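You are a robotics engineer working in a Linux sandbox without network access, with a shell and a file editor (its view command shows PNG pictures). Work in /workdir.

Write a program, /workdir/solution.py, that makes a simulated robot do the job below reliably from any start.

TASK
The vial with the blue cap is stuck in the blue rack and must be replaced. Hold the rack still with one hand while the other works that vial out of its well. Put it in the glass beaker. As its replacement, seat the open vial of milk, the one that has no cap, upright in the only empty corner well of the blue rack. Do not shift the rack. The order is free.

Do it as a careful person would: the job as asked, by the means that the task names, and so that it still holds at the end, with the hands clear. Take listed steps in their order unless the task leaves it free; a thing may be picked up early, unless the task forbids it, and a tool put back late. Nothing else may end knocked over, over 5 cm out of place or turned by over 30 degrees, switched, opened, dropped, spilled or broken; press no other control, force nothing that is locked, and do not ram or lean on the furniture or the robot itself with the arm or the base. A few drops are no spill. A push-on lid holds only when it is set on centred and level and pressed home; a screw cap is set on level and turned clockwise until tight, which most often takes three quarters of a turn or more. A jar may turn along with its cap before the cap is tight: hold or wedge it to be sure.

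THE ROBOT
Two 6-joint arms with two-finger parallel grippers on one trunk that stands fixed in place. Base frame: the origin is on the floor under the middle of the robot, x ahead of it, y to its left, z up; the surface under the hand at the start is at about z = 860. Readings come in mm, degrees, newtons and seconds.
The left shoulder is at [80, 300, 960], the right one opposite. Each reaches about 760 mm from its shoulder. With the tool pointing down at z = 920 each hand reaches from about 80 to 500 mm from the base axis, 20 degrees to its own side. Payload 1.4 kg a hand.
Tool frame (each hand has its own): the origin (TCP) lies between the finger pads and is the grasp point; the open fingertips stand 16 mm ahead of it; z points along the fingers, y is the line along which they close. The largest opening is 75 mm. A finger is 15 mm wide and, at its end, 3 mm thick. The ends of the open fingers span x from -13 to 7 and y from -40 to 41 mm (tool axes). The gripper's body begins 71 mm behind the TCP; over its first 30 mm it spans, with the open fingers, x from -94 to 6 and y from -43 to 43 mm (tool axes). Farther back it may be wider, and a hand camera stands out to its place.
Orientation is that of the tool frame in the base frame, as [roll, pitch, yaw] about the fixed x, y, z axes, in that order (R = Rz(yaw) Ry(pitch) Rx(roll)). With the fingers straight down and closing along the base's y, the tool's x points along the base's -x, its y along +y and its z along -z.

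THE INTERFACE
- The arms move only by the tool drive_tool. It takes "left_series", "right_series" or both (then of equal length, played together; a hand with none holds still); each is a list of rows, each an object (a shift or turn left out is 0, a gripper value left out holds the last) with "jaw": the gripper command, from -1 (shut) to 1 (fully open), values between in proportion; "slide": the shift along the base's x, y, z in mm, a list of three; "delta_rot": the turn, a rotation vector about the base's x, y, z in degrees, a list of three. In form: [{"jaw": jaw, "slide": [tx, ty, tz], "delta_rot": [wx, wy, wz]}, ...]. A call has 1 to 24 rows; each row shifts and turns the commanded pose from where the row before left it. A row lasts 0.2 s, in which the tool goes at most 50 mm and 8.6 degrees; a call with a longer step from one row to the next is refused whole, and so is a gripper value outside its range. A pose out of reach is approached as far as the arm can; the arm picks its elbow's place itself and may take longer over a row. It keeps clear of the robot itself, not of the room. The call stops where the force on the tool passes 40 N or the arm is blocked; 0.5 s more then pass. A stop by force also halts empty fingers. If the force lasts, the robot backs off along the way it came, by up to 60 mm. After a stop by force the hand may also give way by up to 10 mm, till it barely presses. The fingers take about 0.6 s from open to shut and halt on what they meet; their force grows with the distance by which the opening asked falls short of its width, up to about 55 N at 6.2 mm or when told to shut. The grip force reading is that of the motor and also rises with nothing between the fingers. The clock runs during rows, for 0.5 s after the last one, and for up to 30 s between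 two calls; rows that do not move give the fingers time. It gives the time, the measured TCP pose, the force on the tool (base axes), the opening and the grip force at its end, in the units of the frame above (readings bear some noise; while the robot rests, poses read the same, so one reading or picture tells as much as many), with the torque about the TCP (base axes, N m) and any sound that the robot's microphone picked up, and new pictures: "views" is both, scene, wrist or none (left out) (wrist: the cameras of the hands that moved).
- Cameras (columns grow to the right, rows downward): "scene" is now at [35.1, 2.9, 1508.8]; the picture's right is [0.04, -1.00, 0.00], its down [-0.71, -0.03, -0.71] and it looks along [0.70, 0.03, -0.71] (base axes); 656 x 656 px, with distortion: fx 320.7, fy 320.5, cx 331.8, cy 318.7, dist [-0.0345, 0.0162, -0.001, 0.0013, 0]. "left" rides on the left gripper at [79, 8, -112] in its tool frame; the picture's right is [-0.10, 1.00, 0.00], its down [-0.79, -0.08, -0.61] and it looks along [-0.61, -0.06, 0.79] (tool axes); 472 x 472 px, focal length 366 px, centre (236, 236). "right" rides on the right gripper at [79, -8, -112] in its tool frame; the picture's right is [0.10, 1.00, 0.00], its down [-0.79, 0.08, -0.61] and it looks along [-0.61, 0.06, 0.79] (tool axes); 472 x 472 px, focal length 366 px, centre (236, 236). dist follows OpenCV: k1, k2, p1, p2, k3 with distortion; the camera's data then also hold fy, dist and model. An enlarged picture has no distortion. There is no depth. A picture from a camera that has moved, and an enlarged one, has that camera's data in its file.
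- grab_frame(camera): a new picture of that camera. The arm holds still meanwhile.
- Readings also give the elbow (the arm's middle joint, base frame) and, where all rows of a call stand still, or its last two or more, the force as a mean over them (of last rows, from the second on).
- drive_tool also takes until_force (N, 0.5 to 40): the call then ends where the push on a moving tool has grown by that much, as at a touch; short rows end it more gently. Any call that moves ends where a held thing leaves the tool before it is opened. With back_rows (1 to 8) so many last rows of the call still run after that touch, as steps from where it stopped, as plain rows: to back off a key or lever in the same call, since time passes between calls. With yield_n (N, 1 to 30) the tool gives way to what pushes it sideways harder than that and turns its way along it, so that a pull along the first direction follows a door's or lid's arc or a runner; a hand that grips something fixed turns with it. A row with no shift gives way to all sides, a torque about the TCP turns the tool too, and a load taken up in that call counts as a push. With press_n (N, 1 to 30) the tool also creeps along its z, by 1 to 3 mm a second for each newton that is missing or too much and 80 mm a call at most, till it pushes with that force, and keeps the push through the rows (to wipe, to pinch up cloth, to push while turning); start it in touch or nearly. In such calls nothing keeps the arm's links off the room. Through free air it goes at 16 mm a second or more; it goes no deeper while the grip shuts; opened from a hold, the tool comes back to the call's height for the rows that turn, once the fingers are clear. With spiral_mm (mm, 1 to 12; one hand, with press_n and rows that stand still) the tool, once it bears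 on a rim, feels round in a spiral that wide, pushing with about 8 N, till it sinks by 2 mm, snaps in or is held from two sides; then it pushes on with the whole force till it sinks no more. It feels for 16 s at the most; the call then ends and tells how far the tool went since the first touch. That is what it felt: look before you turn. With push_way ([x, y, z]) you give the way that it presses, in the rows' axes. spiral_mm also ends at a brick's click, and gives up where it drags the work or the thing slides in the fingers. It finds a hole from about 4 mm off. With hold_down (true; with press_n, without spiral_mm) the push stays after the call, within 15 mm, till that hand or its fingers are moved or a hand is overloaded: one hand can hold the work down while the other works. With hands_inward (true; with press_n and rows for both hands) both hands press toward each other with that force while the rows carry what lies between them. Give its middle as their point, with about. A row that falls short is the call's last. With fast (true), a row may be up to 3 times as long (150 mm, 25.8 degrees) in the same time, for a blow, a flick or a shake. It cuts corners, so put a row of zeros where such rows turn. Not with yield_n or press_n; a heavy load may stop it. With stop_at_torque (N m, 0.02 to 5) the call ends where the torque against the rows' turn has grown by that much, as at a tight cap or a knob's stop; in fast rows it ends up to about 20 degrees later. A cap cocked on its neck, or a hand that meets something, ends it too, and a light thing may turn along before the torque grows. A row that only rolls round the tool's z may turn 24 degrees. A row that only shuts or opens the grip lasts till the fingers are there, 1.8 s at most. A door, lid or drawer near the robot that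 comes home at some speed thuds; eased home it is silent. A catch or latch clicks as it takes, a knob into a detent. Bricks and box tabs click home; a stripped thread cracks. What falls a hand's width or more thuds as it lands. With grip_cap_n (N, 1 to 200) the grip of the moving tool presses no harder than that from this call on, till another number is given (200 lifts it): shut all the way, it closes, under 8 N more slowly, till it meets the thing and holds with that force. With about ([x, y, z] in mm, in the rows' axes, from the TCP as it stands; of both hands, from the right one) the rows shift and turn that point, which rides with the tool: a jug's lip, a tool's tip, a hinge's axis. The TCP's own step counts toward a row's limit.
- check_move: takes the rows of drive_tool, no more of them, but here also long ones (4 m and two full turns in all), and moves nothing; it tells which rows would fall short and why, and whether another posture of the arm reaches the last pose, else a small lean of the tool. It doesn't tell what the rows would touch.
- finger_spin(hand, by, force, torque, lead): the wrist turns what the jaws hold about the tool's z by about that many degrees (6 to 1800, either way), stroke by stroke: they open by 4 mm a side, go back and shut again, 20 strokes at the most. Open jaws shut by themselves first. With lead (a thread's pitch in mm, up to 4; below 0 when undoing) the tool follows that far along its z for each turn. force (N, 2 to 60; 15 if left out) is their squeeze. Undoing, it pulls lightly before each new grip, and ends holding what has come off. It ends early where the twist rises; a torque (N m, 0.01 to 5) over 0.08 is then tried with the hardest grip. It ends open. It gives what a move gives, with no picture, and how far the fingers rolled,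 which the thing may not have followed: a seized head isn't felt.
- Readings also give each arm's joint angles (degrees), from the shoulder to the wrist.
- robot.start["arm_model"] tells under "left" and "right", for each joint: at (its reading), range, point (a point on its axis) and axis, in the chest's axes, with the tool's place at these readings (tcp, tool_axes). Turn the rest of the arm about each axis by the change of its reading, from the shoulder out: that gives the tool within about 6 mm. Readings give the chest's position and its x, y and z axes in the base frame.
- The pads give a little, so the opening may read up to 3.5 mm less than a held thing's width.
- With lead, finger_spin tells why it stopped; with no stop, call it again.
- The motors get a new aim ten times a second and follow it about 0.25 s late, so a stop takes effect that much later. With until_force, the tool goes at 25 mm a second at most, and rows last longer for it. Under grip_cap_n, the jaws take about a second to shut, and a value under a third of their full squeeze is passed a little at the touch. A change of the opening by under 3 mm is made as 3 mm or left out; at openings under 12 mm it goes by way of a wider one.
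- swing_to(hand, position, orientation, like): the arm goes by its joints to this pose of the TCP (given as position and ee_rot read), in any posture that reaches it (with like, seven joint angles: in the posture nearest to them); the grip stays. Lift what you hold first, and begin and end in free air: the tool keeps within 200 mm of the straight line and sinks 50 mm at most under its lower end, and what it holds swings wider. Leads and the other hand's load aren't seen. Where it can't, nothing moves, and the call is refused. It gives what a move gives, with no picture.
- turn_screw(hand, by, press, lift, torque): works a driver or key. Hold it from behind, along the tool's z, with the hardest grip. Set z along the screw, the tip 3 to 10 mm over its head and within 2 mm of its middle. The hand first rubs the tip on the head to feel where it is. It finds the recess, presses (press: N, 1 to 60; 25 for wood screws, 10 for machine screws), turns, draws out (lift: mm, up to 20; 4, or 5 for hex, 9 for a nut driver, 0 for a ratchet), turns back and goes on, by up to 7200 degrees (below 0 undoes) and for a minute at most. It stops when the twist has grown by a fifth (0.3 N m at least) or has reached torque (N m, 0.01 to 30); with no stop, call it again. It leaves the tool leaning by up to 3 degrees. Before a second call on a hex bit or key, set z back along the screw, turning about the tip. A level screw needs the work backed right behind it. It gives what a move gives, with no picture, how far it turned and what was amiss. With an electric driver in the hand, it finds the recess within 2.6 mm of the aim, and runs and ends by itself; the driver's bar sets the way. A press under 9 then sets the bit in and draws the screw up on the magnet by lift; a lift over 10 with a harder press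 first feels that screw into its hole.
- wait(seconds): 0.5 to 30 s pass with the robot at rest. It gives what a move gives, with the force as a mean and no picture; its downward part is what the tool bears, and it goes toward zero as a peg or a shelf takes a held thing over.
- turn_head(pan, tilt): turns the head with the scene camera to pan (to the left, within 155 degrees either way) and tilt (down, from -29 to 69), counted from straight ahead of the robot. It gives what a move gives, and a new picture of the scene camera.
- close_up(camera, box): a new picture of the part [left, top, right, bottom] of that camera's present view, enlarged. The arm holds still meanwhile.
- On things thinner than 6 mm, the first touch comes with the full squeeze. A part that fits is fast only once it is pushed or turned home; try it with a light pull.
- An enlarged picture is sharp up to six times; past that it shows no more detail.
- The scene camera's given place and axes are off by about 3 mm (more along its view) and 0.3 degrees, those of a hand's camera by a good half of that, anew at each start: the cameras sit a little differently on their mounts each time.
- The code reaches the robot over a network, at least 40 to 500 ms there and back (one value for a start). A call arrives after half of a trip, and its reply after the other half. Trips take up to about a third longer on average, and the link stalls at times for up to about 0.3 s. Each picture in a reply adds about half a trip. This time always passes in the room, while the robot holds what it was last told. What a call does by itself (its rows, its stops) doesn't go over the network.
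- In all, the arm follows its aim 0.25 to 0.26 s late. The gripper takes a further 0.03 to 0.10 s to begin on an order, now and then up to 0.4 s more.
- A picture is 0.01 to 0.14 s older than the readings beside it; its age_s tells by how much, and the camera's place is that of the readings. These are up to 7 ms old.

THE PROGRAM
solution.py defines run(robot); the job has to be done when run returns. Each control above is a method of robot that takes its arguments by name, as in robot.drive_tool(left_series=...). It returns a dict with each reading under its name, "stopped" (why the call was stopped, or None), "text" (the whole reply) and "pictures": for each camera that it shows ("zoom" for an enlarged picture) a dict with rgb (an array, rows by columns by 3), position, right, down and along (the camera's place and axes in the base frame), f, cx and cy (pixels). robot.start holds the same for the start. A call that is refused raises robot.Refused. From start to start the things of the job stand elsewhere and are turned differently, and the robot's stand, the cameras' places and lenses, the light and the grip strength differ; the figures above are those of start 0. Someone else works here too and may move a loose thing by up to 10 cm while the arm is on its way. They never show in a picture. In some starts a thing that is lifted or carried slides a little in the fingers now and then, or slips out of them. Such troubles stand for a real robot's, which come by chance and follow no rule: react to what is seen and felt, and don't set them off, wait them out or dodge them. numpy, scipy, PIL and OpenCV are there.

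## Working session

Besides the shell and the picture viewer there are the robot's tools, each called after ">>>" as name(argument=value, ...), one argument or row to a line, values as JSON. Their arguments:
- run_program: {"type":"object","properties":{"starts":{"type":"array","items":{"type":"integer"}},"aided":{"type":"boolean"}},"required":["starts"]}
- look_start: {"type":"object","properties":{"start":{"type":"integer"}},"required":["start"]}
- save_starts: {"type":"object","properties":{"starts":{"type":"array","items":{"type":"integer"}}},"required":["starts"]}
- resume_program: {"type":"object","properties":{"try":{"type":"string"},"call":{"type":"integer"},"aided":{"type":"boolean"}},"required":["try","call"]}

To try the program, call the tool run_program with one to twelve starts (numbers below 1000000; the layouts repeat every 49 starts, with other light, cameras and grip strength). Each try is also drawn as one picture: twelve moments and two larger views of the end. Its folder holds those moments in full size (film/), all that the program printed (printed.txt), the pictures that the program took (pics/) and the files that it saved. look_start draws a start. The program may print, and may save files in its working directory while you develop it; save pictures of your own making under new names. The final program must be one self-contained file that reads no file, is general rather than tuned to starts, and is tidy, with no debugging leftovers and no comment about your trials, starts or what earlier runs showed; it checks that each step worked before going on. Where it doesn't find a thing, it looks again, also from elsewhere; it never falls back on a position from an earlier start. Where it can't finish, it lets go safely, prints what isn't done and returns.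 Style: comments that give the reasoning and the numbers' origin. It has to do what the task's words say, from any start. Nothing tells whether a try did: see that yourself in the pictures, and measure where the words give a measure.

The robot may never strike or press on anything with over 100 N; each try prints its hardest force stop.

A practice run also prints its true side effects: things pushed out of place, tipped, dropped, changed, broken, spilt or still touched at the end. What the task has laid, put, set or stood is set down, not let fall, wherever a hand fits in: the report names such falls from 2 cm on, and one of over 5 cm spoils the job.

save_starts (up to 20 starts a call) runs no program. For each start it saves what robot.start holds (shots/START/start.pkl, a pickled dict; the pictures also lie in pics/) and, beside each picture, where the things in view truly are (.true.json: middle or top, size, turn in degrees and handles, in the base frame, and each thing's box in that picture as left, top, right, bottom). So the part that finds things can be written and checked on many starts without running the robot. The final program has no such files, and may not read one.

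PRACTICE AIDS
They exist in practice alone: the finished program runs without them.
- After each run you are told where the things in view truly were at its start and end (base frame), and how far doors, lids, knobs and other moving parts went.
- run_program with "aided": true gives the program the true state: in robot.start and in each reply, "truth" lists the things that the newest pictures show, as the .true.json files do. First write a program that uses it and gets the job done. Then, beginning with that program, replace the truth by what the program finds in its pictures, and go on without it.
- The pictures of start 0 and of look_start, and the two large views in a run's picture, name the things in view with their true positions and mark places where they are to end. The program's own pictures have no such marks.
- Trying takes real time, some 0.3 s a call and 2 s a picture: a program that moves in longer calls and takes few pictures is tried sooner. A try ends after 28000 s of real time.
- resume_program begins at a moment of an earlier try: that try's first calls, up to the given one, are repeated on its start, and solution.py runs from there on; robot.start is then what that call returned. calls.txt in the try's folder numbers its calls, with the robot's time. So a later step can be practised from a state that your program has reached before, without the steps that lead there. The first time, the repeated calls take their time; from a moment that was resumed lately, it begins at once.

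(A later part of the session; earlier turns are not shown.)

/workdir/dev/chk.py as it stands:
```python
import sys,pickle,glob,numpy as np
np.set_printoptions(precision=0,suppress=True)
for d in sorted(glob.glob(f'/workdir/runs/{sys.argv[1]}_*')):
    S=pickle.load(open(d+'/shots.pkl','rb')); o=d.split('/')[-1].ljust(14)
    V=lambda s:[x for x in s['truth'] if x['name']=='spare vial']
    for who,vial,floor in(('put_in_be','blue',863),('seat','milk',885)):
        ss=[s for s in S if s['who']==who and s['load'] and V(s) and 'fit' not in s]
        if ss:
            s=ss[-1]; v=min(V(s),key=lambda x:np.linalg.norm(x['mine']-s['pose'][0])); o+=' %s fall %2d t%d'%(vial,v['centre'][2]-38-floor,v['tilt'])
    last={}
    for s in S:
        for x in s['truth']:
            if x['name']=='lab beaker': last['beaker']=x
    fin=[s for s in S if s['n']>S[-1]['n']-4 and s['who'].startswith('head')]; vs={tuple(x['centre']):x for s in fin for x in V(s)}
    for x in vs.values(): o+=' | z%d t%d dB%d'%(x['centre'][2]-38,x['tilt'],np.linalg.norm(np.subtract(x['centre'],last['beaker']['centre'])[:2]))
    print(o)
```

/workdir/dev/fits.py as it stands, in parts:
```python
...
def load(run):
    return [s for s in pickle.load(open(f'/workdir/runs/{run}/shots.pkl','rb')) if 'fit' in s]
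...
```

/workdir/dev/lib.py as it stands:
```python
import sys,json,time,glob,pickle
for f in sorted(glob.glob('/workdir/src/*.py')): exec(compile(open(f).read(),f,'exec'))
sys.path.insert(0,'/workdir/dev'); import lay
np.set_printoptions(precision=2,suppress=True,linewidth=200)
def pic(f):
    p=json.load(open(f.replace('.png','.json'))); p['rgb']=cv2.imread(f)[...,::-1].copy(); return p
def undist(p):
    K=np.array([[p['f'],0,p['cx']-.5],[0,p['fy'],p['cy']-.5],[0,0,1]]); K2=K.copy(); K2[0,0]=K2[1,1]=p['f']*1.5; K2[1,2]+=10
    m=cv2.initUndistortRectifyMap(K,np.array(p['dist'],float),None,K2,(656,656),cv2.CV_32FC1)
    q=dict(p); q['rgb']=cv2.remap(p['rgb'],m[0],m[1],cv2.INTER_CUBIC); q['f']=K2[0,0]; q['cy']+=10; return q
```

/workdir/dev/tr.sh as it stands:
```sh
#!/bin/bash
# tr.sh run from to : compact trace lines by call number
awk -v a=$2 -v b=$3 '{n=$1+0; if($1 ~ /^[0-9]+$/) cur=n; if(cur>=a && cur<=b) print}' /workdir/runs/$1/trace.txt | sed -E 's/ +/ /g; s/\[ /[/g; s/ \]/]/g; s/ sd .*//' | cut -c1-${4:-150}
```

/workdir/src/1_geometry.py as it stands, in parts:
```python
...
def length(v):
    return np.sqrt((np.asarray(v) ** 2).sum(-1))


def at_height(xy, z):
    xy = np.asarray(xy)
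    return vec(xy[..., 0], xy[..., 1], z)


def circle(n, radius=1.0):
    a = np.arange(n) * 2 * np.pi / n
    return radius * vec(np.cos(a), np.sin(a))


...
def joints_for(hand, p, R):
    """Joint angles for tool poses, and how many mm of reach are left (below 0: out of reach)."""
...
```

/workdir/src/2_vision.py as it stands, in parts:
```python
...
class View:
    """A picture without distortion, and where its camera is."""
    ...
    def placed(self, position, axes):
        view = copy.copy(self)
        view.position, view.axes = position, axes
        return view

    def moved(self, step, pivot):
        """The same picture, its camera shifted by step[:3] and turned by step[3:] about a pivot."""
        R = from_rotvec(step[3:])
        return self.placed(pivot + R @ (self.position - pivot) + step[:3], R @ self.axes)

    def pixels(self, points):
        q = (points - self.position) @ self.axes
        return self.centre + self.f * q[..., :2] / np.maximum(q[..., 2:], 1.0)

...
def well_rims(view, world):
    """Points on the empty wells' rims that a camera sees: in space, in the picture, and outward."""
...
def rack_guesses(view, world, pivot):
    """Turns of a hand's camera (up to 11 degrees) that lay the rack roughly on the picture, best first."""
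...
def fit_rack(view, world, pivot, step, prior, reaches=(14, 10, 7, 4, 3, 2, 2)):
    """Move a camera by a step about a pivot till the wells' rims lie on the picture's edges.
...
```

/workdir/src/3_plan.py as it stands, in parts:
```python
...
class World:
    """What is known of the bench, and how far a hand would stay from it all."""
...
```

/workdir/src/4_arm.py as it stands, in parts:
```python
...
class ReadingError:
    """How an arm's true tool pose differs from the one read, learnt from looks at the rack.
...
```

>>> run_program(
  starts=[61,62,63,92,72,93,75,76],
  aided=true,
)

```text
start 61: the program ran to its end; ended at 330 s after 177 calls; force stops 0; side effects: none; picture: runs/024_start61/film.png
truly, at the start (base frame, mm): sample rack middle [509.0, 150.0, 903.0], turned 103.0 degrees; lab beaker middle [600.0, -276.0, 907.0], turned -170.0 degrees; spare vial middle [498.0, -108.0, 898.0], turned -128.0 degrees; tray 5 rack front left well top [541.0, 322.0, 885.0], turned 103.0 degrees; sample vial middle [406.0, 292.0, 923.0], turned -167.0 degrees; vial cap middle [406.0, 292.0, 958.0], turned -167.0 degrees; sample vial middle [416.0, 247.0, 923.0], turned -167.0 degrees; vial cap middle [416.0, 247.0, 958.0], turned -167.0 degrees; sample vial middle [426.0, 202.0, 923.0], turned -167.0 degrees; vial cap middle [426.0, 202.0, 958.0], turned -167.0 degrees; sample vial middle [437.0, 157.0, 923.0], turned -167.0 degrees; vial cap middle [437.0, 157.0, 958.0], turned -167.0 degrees; sample vial middle [477.0, -22.0, 923.0], turned -167.0 degrees; vial cap middle [477.0, -22.0, 958.0], turned -167.0 degrees; vial cap middle [571.0, 188.0, 958.0], turned -167.0 degrees; sample vial middle [447.0, 112.0, 923.0], turned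 -167.0 degrees
truly, at the end (base frame, mm): sample rack middle [509.0, 150.0, 903.0], turned 103.0 degrees; lab beaker middle [600.0, -275.0, 907.0], turned -170.0 degrees; spare vial middle [539.0, 323.0, 923.0], turned -112.0 degrees; vial cap middle [406.0, 292.0, 958.0], turned -167.0 degrees; sample vial middle [406.0, 292.0, 923.0], turned -167.0 degrees; vial cap middle [416.0, 247.0, 958.0], turned -167.0 degrees; sample vial middle [416.0, 247.0, 923.0], turned -167.0 degrees; vial cap middle [426.0, 202.0, 958.0], turned -167.0 degrees; sample vial middle [426.0, 202.0, 923.0], turned -167.0 degrees; vial cap middle [437.0, 157.0, 958.0], turned -167.0 degrees; sample vial middle [437.0, 157.0, 923.0], turned -167.0 degrees; vial cap middle [601.0, -274.0, 937.0], turned 166.0 degrees; right bay front latch middle [692.0, 525.0, 984.0], turned to 90.0 degrees (shut 0.0, open 90.0); vial cap middle [447.0, 112.0, 958.0], turned -167.0 degrees; sample vial middle [447.0, 112.0, 923.0], turned -167.0 degrees
truly, parts that move: right bench drawer slides from 0 (shut) to 360 (open) mm: 0 at the start, 0 to 0 on the way, 0 at the end; mixer switch turns from 0 (shut) to 60 (open) degrees: 0 at the start, 0 to 0 on the way, 0 at the end; right bay front latch turns from 0 (shut) to 90 (open) degrees: 90 at the start, 90 to 90 on the way, 90 at the end; mixer cup slides from 0 (shut) to 4 (open) mm: -0 at the start, -0 to -0 on the way, -0 at the end; count button slides from 0 (shut) to 3 (open) mm: -0 at the start, -0 to -0 on the way, -0 at the end
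10> plan_routes L t54 a6 b80 s-30/+0 f0 c19 > R t46 a5 b81 s+0/+0 f16 c30
10> plan_hold c26 [-92.   0.] t48.0
77> plan_routes R t46 a5 b81 s+0/+0 f16 c30
125> plan_routes L t46 a5 b77 s+30/+0 f9 c38
Done: both vials are seen in their places.

start 62: the program ran to its end; ended at 248 s after 124 calls; force stops 0; side effects: none; picture: runs/024_start62/film.png
truly, at the start (base frame, mm): sample rack middle [585.0, 127.0, 903.0], turned 19.0 degrees; lab beaker middle [575.0, -257.0, 907.0], turned -121.0 degrees; spare vial middle [429.0, -140.0, 898.0], turned 174.0 degrees; sample vial middle [410.0, 140.0, 923.0], turned 109.0 degrees; vial cap middle [454.0, 155.0, 958.0], turned 109.0 degrees; vial cap middle [410.0, 140.0, 958.0], turned 109.0 degrees; vial cap middle [497.0, 170.0, 958.0], turned 109.0 degrees; vial cap middle [541.0, 185.0, 958.0], turned 109.0 degrees; vial cap middle [584.0, 200.0, 958.0], turned 109.0 degrees; vial cap middle [628.0, 215.0, 958.0], turned 109.0 degrees; vial cap middle [671.0, 230.0, 958.0], turned 109.0 degrees; sample vial middle [455.0, 9.0, 923.0], turned 109.0 degrees; vial cap middle [455.0, 9.0, 958.0], turned 109.0 degrees; vial cap middle [715.0, 245.0, 958.0], turned 109.0 degrees; right bench drawer middle [552.0, -63.0, 718.0], slid to 0.0 (shut 0.0, open 360.0); count button middle [728.0, 345.0, 932.0], slid to -0.0 (shut 0.0, open 3.0)
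truly, at the end (base frame, mm): sample rack middle [585.0, 127.0, 903.0], turned 19.0 degrees; lab beaker middle [573.0, -258.0, 907.0], turned -120.0 degrees; spare vial middle [758.0, 112.0, 923.0], turned -139.0 degrees; vial cap middle [565.0, -261.0, 937.0], turned 72.0 degrees; vial cap middle [410.0, 140.0, 958.0], turned 109.0 degrees; vial cap middle [454.0, 155.0, 958.0], turned 109.0 degrees; vial cap middle [497.0, 170.0, 958.0], turned 109.0 degrees; sample vial middle [410.0, 140.0, 923.0], turned 109.0 degrees; vial cap middle [541.0, 185.0, 958.0], turned 109.0 degrees; right bay front latch middle [692.0, 525.0, 984.0], turned to 90.0 degrees (shut 0.0, open 90.0); vial cap middle [584.0, 200.0, 958.0], turned 109.0 degrees; vial cap middle [628.0, 215.0, 958.0], turned 109.0 degrees
truly, parts that move: right bench drawer slides from 0 (shut) to 360 (open) mm: 0 at the start, 0 to 0 on the way, 0 at the end; count button slides from 0 (shut) to 3 (open) mm: -0 at the start, -0 to -0 on the way, -0 at the end; mixer switch turns from 0 (shut) to 60 (open) degrees: 0 at the start, 0 to 0 on the way, 0 at the end; right bay front latch turns from 0 (shut) to 90 (open) degrees: 90 at the start, 90 to 90 on the way, 90 at the end; mixer cup slides from 0 (shut) to 4 (open) mm: -0 at the start, -0 to -0 on the way, -0 at the end
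10> plan_routes R t62 a7 b81 s+10/+0 f18 c71
10> plan_hold c49 [-92. -46.] t62.0
10> plan_hold c27 [-138.    0.] t46.0
76> plan_routes L t59 a10 b75 s+0/+10 f42 c130
Done: both vials are seen in their places.

start 63: the program ran to its end; ended at 242 s after 129 calls; force stops 0; side effects: none; picture: runs/024_start63/film.png
truly, at the start (base frame, mm): sample rack middle [551.0, 196.0, 903.0], turned -10.0 degrees; lab beaker middle [601.0, -258.0, 907.0], turned 45.0 degrees; spare vial middle [528.0, -128.0, 898.0], turned -105.0 degrees; sample vial middle [404.0, 292.0, 923.0], turned 80.0 degrees; vial cap middle [404.0, 292.0, 958.0], turned 80.0 degrees; sample vial middle [450.0, 284.0, 923.0], turned 80.0 degrees; vial cap middle [450.0, 284.0, 958.0], turned 80.0 degrees; sample vial middle [495.0, 276.0, 923.0], turned 80.0 degrees; vial cap middle [495.0, 276.0, 958.0], turned 80.0 degrees; sample vial middle [540.0, 268.0, 923.0], turned 80.0 degrees; vial cap middle [540.0, 268.0, 958.0], turned 80.0 degrees; sample vial middle [380.0, 156.0, 923.0], turned 80.0 degrees; sample vial middle [586.0, 260.0, 923.0], turned 80.0 degrees; vial cap middle [380.0, 156.0, 958.0], turned 80.0 degrees; vial cap middle [586.0, 260.0, 958.0], turned 80.0 degrees; sample vial middle [631.0, 252.0, 923.0], turned 80.0 degrees
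truly, at the end (base frame, mm): sample rack middle [551.0, 196.0, 903.0], turned -10.0 degrees; lab beaker middle [601.0, -258.0, 907.0], turned 45.0 degrees; spare vial middle [697.0, 99.0, 923.0], turned -51.0 degrees; vial cap middle [405.0, 292.0, 958.0], turned 80.0 degrees; sample vial middle [405.0, 292.0, 923.0], turned 80.0 degrees; vial cap middle [450.0, 284.0, 958.0], turned 80.0 degrees; sample vial middle [450.0, 284.0, 923.0], turned 80.0 degrees; vial cap middle [495.0, 276.0, 958.0], turned 80.0 degrees; sample vial middle [495.0, 276.0, 923.0], turned 80.0 degrees; vial cap middle [540.0, 268.0, 958.0], turned 80.0 degrees; vial cap middle [381.0, 156.0, 958.0], turned 80.0 degrees; sample vial middle [540.0, 268.0, 923.0], turned 80.0 degrees; right bay front latch middle [642.0, 525.0, 984.0], turned to 90.0 degrees (shut 0.0, open 90.0); sample vial middle [381.0, 156.0, 923.0], turned 80.0 degrees; vial cap middle [586.0, 260.0, 958.0], turned 80.0 degrees; sample vial middle [586.0, 260.0, 923.0], turned 80.0 degrees
truly, parts that move: right bay front latch turns from 0 (shut) to 90 (open) degrees: 90 at the start, 90 to 90 on the way, 90 at the end; mixer switch turns from 0 (shut) to 60 (open) degrees: 0 at the start, 0 to 0 on the way, 0 at the end; right bench drawer slides from 0 (shut) to 360 (open) mm: 0 at the start, 0 to 0 on the way, 0 at the end; mixer cup slides from 0 (shut) to 4 (open) mm: -0 at the start, -0 to -0 on the way, -0 at the end; kitchen scale tare button slides from 0 (shut) to 2 (open) mm: -0 at the start, -0 to -0 on the way, -0 at the end; count button slides from 0 (shut) to 3 (open) mm: -0 at the start, -0 to -0 on the way, -0 at the end
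10> plan_routes L t48 a5 b80 s+0/+0 f0 c8 > R t46 a5 b81 s+0/+0 f16 c30
10> plan_hold c73 [92. 46.] t83.0
10> plan_hold c25 [138.  -0.] t36.0
78> plan_routes L t65 a7 b62 s+0/+30 f14 c51
Done: both vials are seen in their places.

start 92: the program ran to its end; ended at 321 s after 180 calls; force stops 0; side effects: none; picture: runs/024_start92/film.png
truly, at the start (base frame, mm): sample rack middle [569.0, 97.0, 903.0], turned 88.0 degrees; lab beaker middle [698.0, -333.0, 907.0], turned 2.0 degrees; spare vial middle [514.0, -208.0, 898.0], turned -155.0 degrees; sample vial middle [505.0, 260.0, 923.0], turned 178.0 degrees; vial cap middle [505.0, 260.0, 958.0], turned 178.0 degrees; sample vial middle [504.0, 214.0, 923.0], turned 178.0 degrees; vial cap middle [504.0, 214.0, 958.0], turned 178.0 degrees; sample vial middle [502.0, 168.0, 923.0], turned 178.0 degrees; vial cap middle [502.0, 168.0, 958.0], turned 178.0 degrees; sample vial middle [495.0, -62.0, 923.0], turned 178.0 degrees; vial cap middle [495.0, -62.0, 958.0], turned 178.0 degrees; sample vial middle [501.0, 122.0, 923.0], turned 178.0 degrees; vial cap middle [501.0, 122.0, 958.0], turned 178.0 degrees; sample vial middle [499.0, 76.0, 923.0], turned 178.0 degrees; sample vial middle [496.0, -16.0, 923.0], turned 178.0 degrees; vial cap middle [499.0, 76.0, 958.0], turned 178.0 degrees
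truly, at the end (base frame, mm): sample rack middle [569.0, 97.0, 903.0], turned 88.0 degrees; lab beaker middle [698.0, -334.0, 907.0], turned 2.0 degrees; spare vial middle [642.0, 256.0, 923.0], turned -145.0 degrees; vial cap middle [505.0, 260.0, 958.0], turned 178.0 degrees; sample vial middle [505.0, 260.0, 923.0], turned 178.0 degrees; vial cap middle [504.0, 214.0, 958.0], turned 178.0 degrees; sample vial middle [504.0, 214.0, 923.0], turned 178.0 degrees; vial cap middle [502.0, 168.0, 958.0], turned 178.0 degrees; sample vial middle [502.0, 168.0, 923.0], turned 178.0 degrees; vial cap middle [501.0, 122.0, 958.0], turned 178.0 degrees; sample vial middle [501.0, 122.0, 923.0], turned 178.0 degrees; right bay front latch middle [742.0, 475.0, 984.0], turned to 90.0 degrees (shut 0.0, open 90.0); vial cap middle [702.0, -333.0, 937.0], turned -163.0 degrees
truly, parts that move: right bench drawer slides from 0 (shut) to 360 (open) mm: 0 at the start, 0 to 0 on the way, 0 at the end; mixer switch turns from 0 (shut) to 60 (open) degrees: 0 at the start, 0 to 0 on the way, 0 at the end; right bay front latch turns from 0 (shut) to 90 (open) degrees: 90 at the start, 90 to 90 on the way, 90 at the end; mixer cup slides from 0 (shut) to 4 (open) mm: -0 at the start, -0 to -0 on the way, -0 at the end; kitchen scale tare button slides from 0 (shut) to 2 (open) mm: -0 at the start, -0 to -0 on the way, -0 at the end; count button slides from 0 (shut) to 3 (open) mm: -0 at the start, -0 to -0 on the way, -0 at the end
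10> plan_routes L t54 a6 b80 s-45/+20 f0 c76 > R t52 a6 b80 s+0/+0 f16 c49
10> plan_hold c25 [-92.   0.] t48.0
70> plan_routes R t52 a6 b80 s+0/+0 f16 c49
111> plan_routes L t59 a6 b67 s+0/-20 f16 c38
!! 124 STOPPED stopped in row 7 (left hand): the held thing left the tool; the commanded pose is now the measured one
Setback: the left hand was stopped: stopped in row 7 (left hand): the held thing left the tool; the commanded pose is now the measured one.
132> plan_routes L t59 a6 b67 s+20/-20 f16 c52
Done: both vials are seen in their places.

start 72: the program ran to its end; ended at 389 s after 216 calls; force stops 0; side effects: none; picture: runs/024_start72/film.png
truly, at the start (base frame, mm): sample rack middle [579.0, 125.0, 903.0], turned 151.0 degrees; lab beaker middle [724.0, -312.0, 907.0], turned -158.0 degrees; spare vial middle [595.0, -134.0, 898.0], turned 79.0 degrees; sample vial middle [405.0, 141.0, 923.0], turned -119.0 degrees; vial cap middle [405.0, 141.0, 958.0], turned -119.0 degrees; sample vial middle [445.0, 119.0, 923.0], turned -119.0 degrees; vial cap middle [445.0, 119.0, 958.0], turned -119.0 degrees; vial cap middle [485.0, 97.0, 958.0], turned -119.0 degrees; right bench drawer middle [552.0, -113.0, 718.0], slid to 0.0 (shut 0.0, open 360.0); vial cap middle [592.0, 197.0, 958.0], turned -119.0 degrees; mixer switch middle [698.0, -190.0, 896.0], turned to 0.0 degrees (shut 0.0, open 60.0); vial cap middle [526.0, 75.0, 958.0], turned -119.0 degrees; vial cap middle [566.0, 53.0, 958.0], turned -119.0 degrees; vortex mixer cord middle [793.0, -327.0, 870.0]; vortex mixer plug middle [778.0, -418.0, 935.0], turned 180.0 degrees; vial cap middle [607.0, 31.0, 958.0], turned -119.0 degrees
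truly, at the end (base frame, mm): sample rack middle [579.0, 125.0, 903.0], turned 151.0 degrees; lab beaker middle [730.0, -302.0, 907.0], turned -157.0 degrees; spare vial middle [472.0, 262.0, 923.0], turned 109.0 degrees; tray 5 rack front left well top [471.0, 263.0, 885.0], turned 151.0 degrees; vial cap middle [405.0, 142.0, 958.0], turned -119.0 degrees; sample vial middle [405.0, 142.0, 923.0], turned -119.0 degrees; right bay front latch middle [692.0, 475.0, 984.0], turned to 90.0 degrees (shut 0.0, open 90.0); vial cap middle [445.0, 120.0, 958.0], turned -119.0 degrees; sample vial middle [445.0, 120.0, 923.0], turned -119.0 degrees; vial cap middle [485.0, 98.0, 958.0], turned -119.0 degrees
truly, parts that move: right bench drawer slides from 0 (shut) to 360 (open) mm: 0 at the start, 0 to 0 on the way, 0 at the end; mixer switch turns from 0 (shut) to 60 (open) degrees: 0 at the start, 0 to 0 on the way, 0 at the end; right bay front latch turns from 0 (shut) to 90 (open) degrees: 90 at the start, 90 to 90 on the way, 90 at the end; count button slides from 0 (shut) to 3 (open) mm: -0 at the start, -0 to -0 on the way, -0 at the end; mixer cup slides from 0 (shut) to 4 (open) mm: -0 at the start, -0 to -0 on the way, -0 at the end; kitchen scale tare button slides from 0 (shut) to 2 (open) mm: -0 at the start, -0 to -0 on the way, -0 at the end
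10> plan_routes L t48 a5 b80 s+0/+0 f0 c8 > R t59 a6 b79 s+0/+0 f18 c58
10> plan_hold c47 [138.  -0.] t62.0
73> plan_routes R t59 a6 b79 s+0/+0 f18 c58
!! 93 beaker moved [4. 0. 1.]
Setback: the blue-capped vial did not go into the beaker.
101> plan_routes R t54 a6 b78 s+0/+0 f18 c85
!! 107 beaker moved [4. 0. 0.]
!! 111 beaker moved [5. 0. 0.]
Setback: the blue-capped vial did not go into the beaker.
!! 113 beaker moved [-6.  0.  0.]
119> plan_routes R t54 a3 b78 s+0/-20 f35 c104
Setback: the beaker is not where it was.
!! 132 beaker moved [-5.  5.  0.]
138> plan_routes R t54 a4 b78 s+0/+20 f35 c112
!! 145 beaker moved [-2.  2.  0.]
!! 160 beaker moved [3. 0. 0.]
169> plan_routes L t62 a7 b66 s+0/+0 f16 c37
Done: both vials are seen in their places.

start 93: the program ran to its end; ended at 366 s after 180 calls; force stops 0; side effects: none; picture: runs/024_start93/film.png
truly, at the start (base frame, mm): sample rack middle [573.0, 182.0, 903.0], turned 155.0 degrees; lab beaker middle [567.0, -246.0, 907.0], turned 85.0 degrees; spare vial middle [437.0, -246.0, 898.0], turned 61.0 degrees; sample vial middle [398.0, 188.0, 923.0], turned -115.0 degrees; vial cap middle [398.0, 188.0, 958.0], turned -115.0 degrees; sample vial middle [440.0, 169.0, 923.0], turned -115.0 degrees; vial cap middle [440.0, 169.0, 958.0], turned -115.0 degrees; sample vial middle [481.0, 149.0, 923.0], turned -115.0 degrees; vial cap middle [481.0, 149.0, 958.0], turned -115.0 degrees; vial cap middle [582.0, 254.0, 958.0], turned -115.0 degrees; sample vial middle [523.0, 129.0, 923.0], turned -115.0 degrees; vial cap middle [523.0, 129.0, 958.0], turned -115.0 degrees; sample vial middle [564.0, 110.0, 923.0], turned -115.0 degrees; right bench drawer middle [552.0, -63.0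, 718.0], slid to 0.0 (shut 0.0, open 360.0); vial cap middle [564.0, 110.0, 958.0], turned -115.0 degrees; middle bench drawer middle [552.0, 650.0, 718.0], slid to 0.0 (shut 0.0, open 360.0)
truly, at the end (base frame, mm): sample rack middle [575.0, 182.0, 903.0], turned 154.0 degrees; lab beaker middle [569.0, -243.0, 907.0], turned 84.0 degrees; spare vial middle [461.0, 313.0, 923.0], turned 116.0 degrees; tray 5 rack front left well top [460.0, 313.0, 885.0], turned 154.0 degrees; vial cap middle [400.0, 189.0, 958.0], turned -116.0 degrees; sample vial middle [400.0, 189.0, 923.0], turned -116.0 degrees; vial cap middle [441.0, 169.0, 958.0], turned -116.0 degrees; sample vial middle [441.0, 169.0, 923.0], turned -116.0 degrees; vial cap middle [483.0, 149.0, 958.0], turned -116.0 degrees; vial cap middle [574.0, -238.0, 937.0], turned -161.0 degrees; right bay front latch middle [692.0, 525.0, 984.0], turned to 90.0 degrees (shut 0.0, open 90.0); sample vial middle [483.0, 149.0, 923.0], turned -116.0 degrees; vial cap middle [524.0, 129.0, 958.0], turned -116.0 degrees; sample vial middle [524.0, 129.0, 923.0], turned -116.0 degrees
truly, parts that move: right bench drawer slides from 0 (shut) to 360 (open) mm: 0 at the start, 0 to 0 on the way, 0 at the end; middle bench drawer slides from 0 (shut) to 360 (open) mm: 0 at the start, 0 to 0 on the way, 0 at the end; right bay front latch turns from 0 (shut) to 90 (open) degrees: 90 at the start, 90 to 90 on the way, 90 at the end; mixer switch turns from 0 (shut) to 60 (open) degrees: 0 at the start, 0 to 0 on the way, 0 at the end; mixer cup slides from 0 (shut) to 4 (open) mm: -0 at the start, -0 to -0 on the way, -0 at the end; count button slides from 0 (shut) to 3 (open) mm: -0 at the start, -0 to -0 on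 the way, -0 at the end
10> plan_routes L t48 a5 b80 s+0/+0 f0 c7 > R t40 a5 b81 s+0/+0 f16 c27
10> plan_hold c59 [92.  0.] t65.0
72> plan_routes R t40 a5 b81 s+0/+0 f16 c27
!! 91 beaker moved [4. 0. 1.]
Setback: the blue-capped vial did not go into the beaker.
99> plan_routes R t41 a5 b83 s+0/+20 f16 c35
128> plan_routes L t65 a7 b66 s+0/+0 f16 c30
!! 166 rack moved [2. 0. 0.] -1.0
Done: both vials are seen in their places.

start 75: the program ran to its end; ended at 349 s after 206 calls; force stops 0; side effects: none; picture: runs/024_start75/film.png
truly, at the start (base frame, mm): sample rack middle [550.0, 198.0, 905.0], turned 78.0 degrees; lab beaker middle [515.0, -195.0, 907.0], turned -15.0 degrees; spare vial middle [633.0, -149.0, 898.0], turned 121.0 degrees; sample vial middle [497.0, 281.0, 923.0], turned 167.0 degrees; sample vial middle [487.0, 236.0, 923.0], turned 167.0 degrees; sample vial middle [507.0, 325.0, 923.0], turned 167.0 degrees; vial cap middle [496.0, 281.0, 958.0], turned 167.0 degrees; vial cap middle [486.0, 236.0, 958.0], turned 167.0 degrees; sample vial middle [477.0, 191.0, 923.0], turned 167.0 degrees; vial cap middle [506.0, 326.0, 958.0], turned 167.0 degrees; vial cap middle [476.0, 191.0, 958.0], turned 167.0 degrees; sample vial middle [467.0, 146.0, 923.0], turned 167.0 degrees; vial cap middle [466.0, 146.0, 958.0], turned 167.0 degrees; sample vial middle [457.0, 101.0, 923.0], turned 167.0 degrees; vial cap middle [456.0, 101.0, 958.0], turned 167.0 degrees; sample vial middle [447.0, 56.0, 923.0], turned 167.0 degrees
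truly, at the end (base frame, mm): sample rack middle [550.0, 198.0, 905.0], turned 78.0 degrees; lab beaker middle [515.0, -195.0, 907.0], turned -15.0 degrees; spare vial middle [649.0, 339.0, 926.0], turned -155.0 degrees; vial cap middle [516.0, 370.0, 958.0], turned 167.0 degrees; vial cap middle [506.0, 326.0, 958.0], turned 167.0 degrees; sample vial middle [517.0, 370.0, 923.0], turned 167.0 degrees; vial cap middle [496.0, 281.0, 958.0], turned 167.0 degrees; sample vial middle [507.0, 325.0, 923.0], turned 167.0 degrees; sample vial middle [497.0, 281.0, 923.0], turned 167.0 degrees; vial cap middle [486.0, 236.0, 958.0], turned 167.0 degrees; sample vial middle [487.0, 236.0, 923.0], turned 167.0 degrees; vial cap middle [476.0, 191.0, 958.0], turned 167.0 degrees; sample vial middle [477.0, 191.0, 923.0], turned 167.0 degrees; vial cap middle [518.0, -195.0, 937.0], turned 115.0 degrees; vial cap middle [466.0, 146.0, 958.0], turned 167.0 degrees; sample vial middle [467.0, 146.0, 923.0], turned 167.0 degrees
truly, parts that move: mixer switch turns from 0 (shut) to 60 (open) degrees: 0 at the start, 0 to 0 on the way, 0 at the end; right bench drawer slides from 0 (shut) to 360 (open) mm: 0 at the start, 0 to 0 on the way, 0 at the end; right bay front latch turns from 0 (shut) to 90 (open) degrees: 90 at the start, 90 to 90 on the way, 90 at the end; mixer cup slides from 0 (shut) to 4 (open) mm: -0 at the start, -0 to -0 on the way, -0 at the end; count button slides from 0 (shut) to 3 (open) mm: -0 at the start, -0 to -0 on the way, -0 at the end
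10> plan_routes L t44 a5 b81 s+0/+0 f0 c18 > R t32 a4 b82 s+0/+0 f16 c24
10> plan_hold c27 [-138.    0.] t48.0
!! 23 rack moved [ 0.  0. -1.] 0.0
!! 39 rack moved [0. 0. 0.] 0.0
73> plan_routes R t32 a4 b82 s+0/+0 f16 c25
116> plan_routes R t52 a6 b64 s-20/+0 f0 c15 > L t46 a5 b69 s+0/+0 f16 c26
158> plan_routes L t46 a5 b69 s+0/+0 f16 c26
Done: both vials are seen in their places.

start 76: the program ran to its end; ended at 248 s after 129 calls; force stops 0; side effects: none; picture: runs/024_start76/film.png
truly, at the start (base frame, mm): sample rack middle [480.0, 244.0, 903.0], turned 76.0 degrees; lab beaker middle [503.0, -89.0, 907.0], turned 142.0 degrees; spare vial middle [470.0, -222.0, 898.0], turned -109.0 degrees; sample vial middle [430.0, 328.0, 923.0], turned 166.0 degrees; sample vial middle [442.0, 372.0, 923.0], turned 166.0 degrees; sample vial middle [419.0, 283.0, 923.0], turned 166.0 degrees; vial cap middle [430.0, 328.0, 958.0], turned 166.0 degrees; vial cap middle [442.0, 372.0, 958.0], turned 166.0 degrees; vial cap middle [419.0, 283.0, 958.0], turned 166.0 degrees; vial cap middle [453.0, 417.0, 958.0], turned 166.0 degrees; sample vial middle [407.0, 239.0, 923.0], turned 166.0 degrees; vial cap middle [407.0, 239.0, 958.0], turned 166.0 degrees; sample vial middle [396.0, 194.0, 923.0], turned 166.0 degrees; vial cap middle [396.0, 194.0, 958.0], turned 166.0 degrees; sample vial middle [385.0, 150.0, 923.0], turned 166.0 degrees; vial cap middle [385.0, 150.0, 958.0], turned 166.0 degrees
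truly, at the end (base frame, mm): sample rack middle [480.0, 244.0, 903.0], turned 76.0 degrees; lab beaker middle [503.0, -89.0, 907.0], turned 142.0 degrees; spare vial middle [585.0, 382.0, 923.0], turned -3.0 degrees; vial cap middle [453.0, 417.0, 958.0], turned 166.0 degrees; vial cap middle [442.0, 372.0, 958.0], turned 166.0 degrees; sample vial middle [453.0, 417.0, 923.0], turned 166.0 degrees; vial cap middle [430.0, 328.0, 958.0], turned 166.0 degrees; sample vial middle [442.0, 372.0, 923.0], turned 166.0 degrees; sample vial middle [430.0, 328.0, 923.0], turned 166.0 degrees; vial cap middle [419.0, 283.0, 958.0], turned 166.0 degrees; sample vial middle [419.0, 283.0, 923.0], turned 166.0 degrees; vial cap middle [407.0, 239.0, 958.0], turned 166.0 degrees; sample vial middle [407.0, 239.0, 923.0], turned 166.0 degrees; vial cap middle [396.0, 194.0, 958.0], turned 166.0 degrees; sample vial middle [396.0, 194.0, 923.0], turned 166.0 degrees; vial cap middle [385.0, 150.0, 958.0], turned 166.0 degrees
truly, parts that move: mixer switch turns from 0 (shut) to 60 (open) degrees: 0 at the start, 0 to 0 on the way, 0 at the end; mixer cup slides from 0 (shut) to 4 (open) mm: -0 at the start, -0 to -0 on the way, -0 at the end; right bench drawer slides from 0 (shut) to 360 (open) mm: 0 at the start, 0 to 0 on the way, 0 at the end; count button slides from 0 (shut) to 3 (open) mm: -0 at the start, -0 to -0 on the way, -0 at the end; right bay front latch turns from 0 (shut) to 90 (open) degrees: 90 at the start, 90 to 90 on the way, 90 at the end
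10> plan_routes L t44 a5 b81 s+0/+0 f16 c45
10> plan_hold c27 [-138.    0.] t46.0
78> plan_routes L t54 a6 b68 s+0/+45 f16 c39
Done: both vials are seen in their places.
```

```bash
cd /workdir; python dev/chk.py 024; dev/tr.sh 024_start93 82 96 140; echo; dev/tr.sh 024_start72 84 98 140
```

```text
024_start61    blue fall 16 t2 milk fall  4 t1 | z885 t0 dB601
024_start62    blue fall 11 t5 milk fall 33 t16 | z885 t0 dB413
024_start63    blue fall 17 t1 milk fall 14 t4 | z885 t0 dB369
024_start72    blue fall 13 t4 milk fall  4 t0 | z885 t0 dB620
024_start75    blue fall 15 t1 milk fall  8 t2 | z888 t1 dB550
024_start76    blue fall 15 t1 milk fall  8 t2 | z864 t0 dB2 | z885 t0 dB478
024_start92    blue fall 16 t1 milk fall  3 t3 | z885 t0 dB592
024_start93    blue fall 14 t2 milk fall  4 t2 | z885 t0 dB566
 82 174.1 R raise_to [444.7 -40.4 1066.8] b[447.8 -38.6 983.6] lag [-1.2 -1.8 -0.3] [0.3 -0.2 0.1] F [-5 -5 -4] gap 40.1 57
 83 fit blue [447.4 -38.8 983.7] moved [-0.4 0. 0.1] lean [0.3 1.] 0.52 ERR [1.4 -2.2 -3.3] tilt 1
 84 179.9 R face [384.9 -266.9 1081.8] b[368. -277.2 1001.] lag [0.4 0.4 -2.3] [0.1 0.3 -0.2] F [4 2 1] gap 40.1 57
 85 view face TRUE vial[374.8 -269. 1002.] t15 beaker[566.8 -243.] vial[436.8 -243. 860.] t0
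 85 learn right 94 err [-10.6 9.5 -4.9 -0.8 1.6 3.1] change [-11.6 10.4 0.1 1.2 0.7 2.6]
 rim [554.6 -220.4 945.7] 0.49
 86 185.2 R put_in_be [550.5 -224. 1064.9] b[553.6 -222.3 981.7] lag [-3.5 -2.5 0.8] [-0. 0.3 0.6] F [-4 -1 -3] gap 40.1 57
 87 fit blue [554. -222.2 981.3] moved [0.4 0.1 -0.4] lean [0.7 -0.] 0.44 ERR [-6.8 4.9 -3.7] tilt 1
 88 188.3 R put_in_be [555.1 -222. 1039.2] b[558.4 -220.2 955.7] lag [-0.4 -1.6 -5.6] [-0. 0.9 0.2] F [5 0 2] gap 40.1 57
 89 189.8 R put_in_be [554.4 -222.3 1035.7] b[558.1 -220.5 952.1] lag [0.2 -1.9 -6.4] [-0. 1.1 0.1] F [8 2 3] gap 40.1 57
 90 191.4 R lower [555.1 -221.7 1034.2] b[561.3 -219.4 950.8] lag [1.7 -1.5 1.4] [0.2 -0.3 0.1] F [0 -1 1] gap 40.1 57
!! 91 beaker moved [4. 0. 1.]
 91 193.0 R lower [557.5 -221.2 1033.5] b[565.2 -218.8 950.2] lag [5.2 -0.8 9.7] [0.4 -2. 0.] F [2 0 3] gap 40.1 57
 92 194.6 R lower [557.7 -221. 1032.9] b[565.8 -218.5 949.7] lag [8. -0.1 17.9] [0.7 -3.6 -0.1] F [-2 0 3] gap 40.1 57
Setback: the blue-capped vial did not go into the beaker.
 93 196.8 R withdraw [548.1 -222.4 1056.1] b[551.6 -220.6 972.5] lag [-1.6 -1.7 1.3] [0.3 -0.4 0.] F [-6 -1 -3] gap 40.1 57
 95 203.6 R park [329.2 -500.8 1076.8] b[333. -503.1 993.2] lag [2.2 0.5 -3.3] [0.3 0. 0.2] F [2 -3 2] gap 40.0 57
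 96 head TRUE vial[337.8 -510. 997.] t2 beaker[569.8 -241.] vial[436.8 -243. 860.] t0

 84 154.6 R raise_to [446.1 -14.5 1053.9] b[450.1 -11.7 974.7] lag [1.4 -0.9 -10.7] [-0.7 0.7 0.1] F [1 0 -4] gap 40.4 53
 85 fit blue [453.9 -7.3 975.7] moved [5.6 1.2 1.] lean [-3.7 0.5] 0.51 ERR [2.1 2.8 0.6] tilt 1
 86 161.0 R face [527.2 -317.8 1113.2] b[519.7 -319.9 1034.7] lag [-0. -0.4 -0.1] [0. -0.3 -0.3] F [-7 2 -6] gap 40.4 52
 87 view face TRUE vial[527.6 -315. 1037.] t14 beaker[726.6 -317.] vial[597.6 -139. 860.] t0
 87 learn right 40 err [-18.8 7.2 -6.1 1.5 3.2 0.4] change [-10.6 16. 2.1 1.1 0.8 2.9]
 rim [708.9 -295.3 950.] 0.71
 88 165.8 R put_in_be [695.3 -298.9 1061.1] b[708.3 -297.2 983.2] lag [-3.3 -2.2 2.4] [0. 0.1 0.4] F [-2 -1 0] gap 40.4 53
 89 fit blue [707.2 -298.6 983.2] moved [-1.1 -1.4 -0.1] lean [-5.5 0.6] 0.49 ERR [-10.2 1.6 4.] tilt 2
 90 168.8 R put_in_be [701.9 -297.4 1045.1] b[712.7 -296.8 967.] lag [-1.8 -2. 3.4] [-0.1 -0.5 0.2] F [-8 -1 -3] gap 40.4 53
 91 170.6 R put_in_be [703.1 -297.2 1040.1] b[712.7 -296.4 961.8] lag [-1.4 -2.3 5.1] [-0.1 -0.6 -0.1] F [-8 0 -3] gap 40.4 53
 92 172.0 R put_in_be [704.7 -297. 1037.2] b[714.5 -296.1 959.] lag [0.2 -2.6 6.] [-0.2 -1.1 0.] F [-8 0 -2] gap 40.4 53
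!! 93 beaker moved [4. 0. 1.]
 93 173.4 R lower [708. -296.4 1037.3] b[719.2 -295.4 959.3] lag [3.9 -2.2 15.1] [-0.1 -2.9 -0.] F [4 1 4] gap 40.4 53
 94 174.8 R lower [707.8 -295.9 1036.9] b[719. -294.9 958.9] lag [6.3 -1.7 23.3] [-0.1 -4.2 -0.1] F [0 -1 2] gap 40.4 53
Setback: the blue-capped vial did not go into the beaker.
 95 176.5 R withdraw [698.5 -296.1 1044.7] b[704.5 -295. 966.1] lag [-0.6 -1.9 0.6] [-0.2 -0.4 -0.] F [-7 -1 -2] gap 40.4 53
 97 183.4 R park [359.5 -524.6 1075.9] b[362.2 -526.4 997.2] lag [0.6 0.6 -4.2] [0.6 0.5 0.5] F [3 0 3] gap 40.4 53
 98 head TRUE vial[377.6 -533. 1000.] t5 beaker[731.6 -317.] vial[597.6 -139. 860.] t0
```

```bash
cd /workdir; grep -h "learn" runs/024_start93/trace.txt | grep right | cut -c1-170 | sed -E 's/ +/ /g' | head -12; cat > dev/wells.py <<'E'
from lib import *
ims=[]
for a in sys.argv[1:]:
    if '_' in a: S=pickle.load(open(f'/workdir/runs/{a}/shots.pkl','rb')); continue
    ss=[s for s in S if s['n']==int(a)]; s=ss[0]
    v=View(s['picture']).placed(s['position'],s['axes']); w=World(); w.rack_xy,w.rack_yaw,w.contents=s['rack']
    im=cv2.resize(s['picture']['rgb'][...,::-1].copy(),None,fx=1.6,fy=1.6,interpolation=cv2.INTER_CUBIC)
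    for q in well_rims(v,w)[1]: cv2.circle(im,tuple((q*1.6+0.3).round().astype(int)),1,(0,255,0),-1)
    for x in s['truth']:
        if x['name']=='lab beaker':
            for q in v.pixels(at_height(x['mine'][:2]+circle(24,35),955)): cv2.circle(im,tuple((q*1.6).round().astype(int)),1,(0,0,255),-1)
    ims.append(im[::-1,::-1])
cv2.imwrite('a.png',np.hstack(ims))
E
cd dev; python wells.py 024_start93 85 024_start72 87
```

```text
 13 learn right 252 err [ 0.8 1.1 -8.3 -2.2 -0.7 -0.5] change [ 0.8 1.1 -8.3 -2.2 -0.7 -0.5] sd [18.3 15.8 25.4 3.2 2.5 2.9] -> [1.1 2.4 1.6]
 15 learn right 0 err [ 0.1 1.3 -9.9 -2. -0.4 -0.9] change [0. 0. 0. 0. 0. 0.] sd [3.5 3.7 5.1 0.7 0.5 0.7] -> [3.5 3.7 5.1]
 74 learn right 0 err [ 1.1 -0.6 -5.6 -2.3 -0.1 0. ] change [0. 0. 0. 0. 0. 0.] sd [4.3 3.8 5.3 0.8 0.8 0.8] -> [4.3 3.8 5.3]
 85 learn right 94 err [-10.6 9.5 -4.9 -0.8 1.6 3.1] change [-11.6 10.4 0.1 1.2 0.7 2.6] sd [5. 4.3 4.6 0.8 1. 0.8] -> [3.9 3.3 3.3]
101 learn right 0 err [-10. 9.8 -5. -0.7 2.1 2.7] change [0. 0. 0. 0. 0. 0.] sd [4.5 4. 3.8 0.5 0.7 0.6] -> [4.5 4. 3.8]
```

View /workdir/dev/a.png

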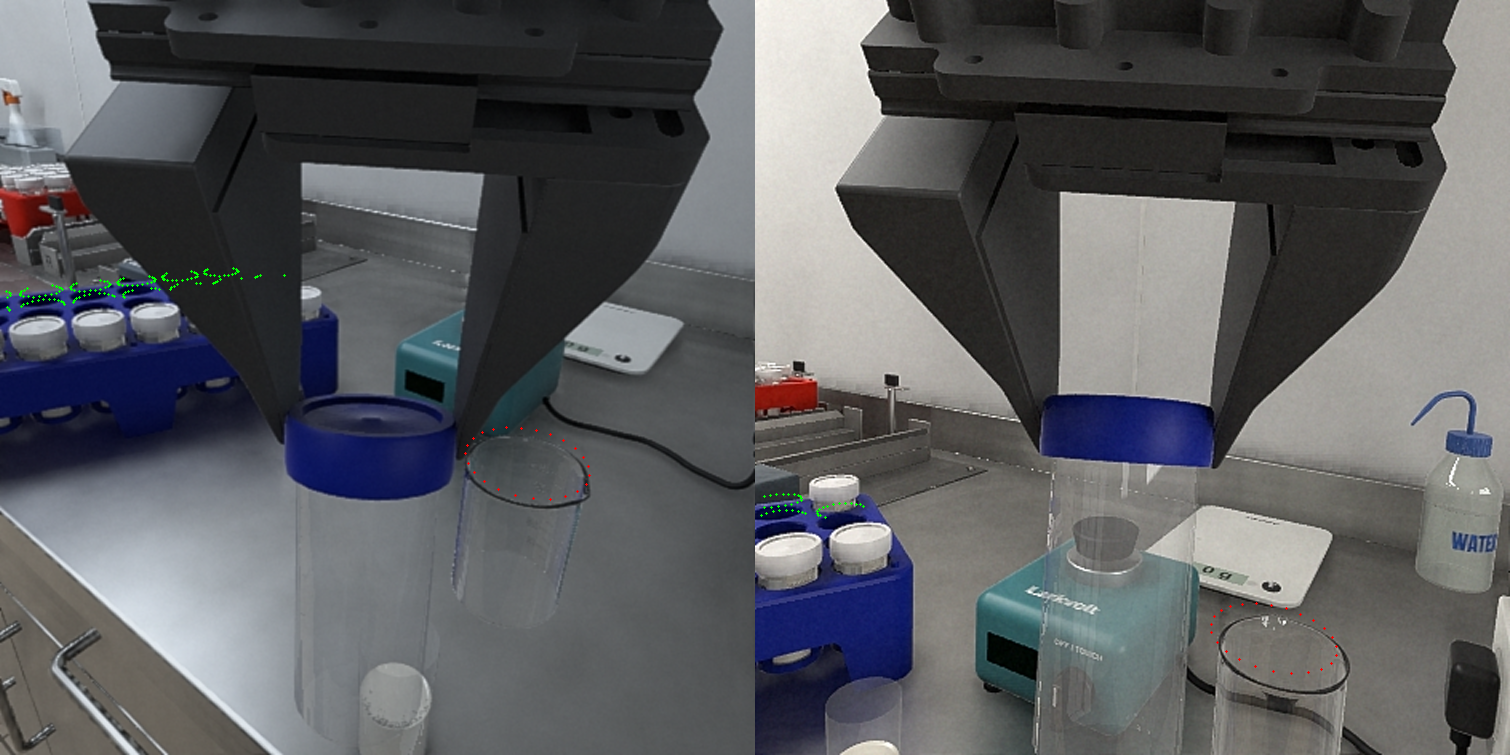

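```bash
cd /workdir/dev; cat > replay.py <<'E'
from lib import *
out=[]
for d in sorted(glob.glob('/workdir/runs/02[0-9]_*/shots.pkl')):
    S=pickle.load(open(d,'rb')); E={h:ReadingError(h) for h in SIDE}; run=d.split('/')[-2]
    for s in S:
        if not s['hand'] or 'fit' in s or s['who'] not in('calibrate','hold_rack','pull_out','seat','face') or s['rack'][2] is None: continue
        v=View(s['picture']); Re=s['axes']@v.axes.T; p,R=s['pose']; R0=Re.T@R; p0=v.position-Re.T@(s['position']-p)
        w=World(); w.rack_xy,w.rack_yaw,w.contents=s['rack']; e=E[s['hand']]; j=joints_for(s['hand'],p0,R0)[0]
        ex,sp=e.at(j); ev=v.moved(ex,p0); prior=np.linalg.inv(9*sp); g=[np.zeros(6)]
        if np.trace(sp[:3,:3])>25: g+=rack_guesses(ev,w,p0+ex[:3])
        step,I,y,m=max([fit_rack(ev,w,p0+ex[:3],q,prior) for q in g],key=lambda f:f[3])
        if m<30 or step@prior@step>9: out.append((run,s['n'],s['who'],m,0,step@prior@step,-1,0,0)); continue
        pts=well_rims(ev.moved(step,p0+ex[:3]),w)[0]; n=len(pts); steep=np.median((ev.position[2]-pts[:,2])/length(ev.position-pts))
        val,vec_=np.linalg.eigh(I); sc=np.sqrt(np.maximum(val,1e-9)); A=(vec_*sc).T/3.5; z=vec_.T@y/sc/3.5
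        chi=z@np.linalg.solve(np.eye(6)+A@sp@A.T,z)
        out.append((run,s['n'],s['who'],m,n,step@prior@step,chi,steep,length(step[:3])))
        if s['who']!='face': e.add(j,I,y+I@ex)
pickle.dump(out,open('/tmp/replay.pkl','wb'))
E
timeout 570 python replay.py; python - <<'E'
import pickle,numpy as np
O=pickle.load(open('/tmp/replay.pkl','rb'))
for who in('calibrate','hold_rack','pull_out','seat','face'):
    A=[o for o in O if o[2]==who]; G=[o for o in A if o[6]>=0]
    pc=lambda k:np.percentile([k(o) for o in G],[0,5,50,95,100]).round(2)
    print(who,len(A),len(G),'chi',pc(lambda o:o[6]),'share',pc(lambda o:o[3]/o[4]),'steep',pc(lambda o:o[7]))
for o in sorted(O,key=lambda o:-o[6])[:16]: print(o[0],o[1],o[2],o[3],o[4],np.round(o[5:],2))
E
```

```text
calibrate 71 70 chi [ 0.33  0.68  3.01  9.11 15.76] share [0.4  0.5  0.74 0.87 0.96] steep [0.33 0.37 0.42 0.59 0.68]
hold_rack 24 19 chi [0.42 0.59 2.25 4.38 6.05] share [0.5  0.54 0.71 0.77 0.85] steep [0.16 0.19 0.29 0.39 0.66]
pull_out 48 47 chi [0.09 0.19 1.35 5.4  6.99] share [0.35 0.5  0.61 0.78 0.81] steep [0.08 0.13 0.26 0.46 0.47]
seat 66 46 chi [ 0.11  0.41  1.    2.99 12.11] share [0.2  0.41 0.62 0.87 0.94] steep [0.1  0.17 0.31 0.56 0.61]
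face 80 34 chi [ 0.15  0.23  0.51  7.92 18.66] share [0.29 0.34 0.83 0.98 1.  ] steep [0.11 0.2  0.32 0.53 0.53]
024_start72 87 face 40 78 [ 2.48 18.66  0.32 24.32]
024_start93 85 face 94 173 [ 3.26 16.    0.31 27.65]
023_start55 27 calibrate 375 460 [ 2.08 15.76  0.37 17.85]
024_start75 199 seat 64 113 [ 2.83 12.11  0.37  3.12]
020_start15 23 calibrate 176 293 [ 1.44 10.68  0.42  7.44]
024_start72 24 calibrate 284 342 [ 1.24 10.25  0.53  5.1 ]
021_start15 24 calibrate 186 302 [1.28 9.26 0.42 8.46]
024_start92 12 calibrate 311 412 [ 1.    8.93  0.43 12.34]
020_start40 12 calibrate 204 259 [ 1.18  7.92  0.42 16.16]
020_start25 24 calibrate 206 297 [1.   7.82 0.41 5.73]
024_start75 13 calibrate 329 440 [ 0.92  7.8   0.38 15.36]
020_start10 25 calibrate 312 378 [ 0.92  7.74  0.42 17.3 ]
024_start92 25 calibrate 268 402 [0.95 7.5  0.39 8.75]
021_start38 24 calibrate 343 465 [ 0.9   7.38  0.41 18.21]
020_start8 12 calibrate 324 371 [ 0.83  7.35  0.41 13.55]
024_start76 25 calibrate 212 279 [ 0.85  7.19  0.48 14.56]
```

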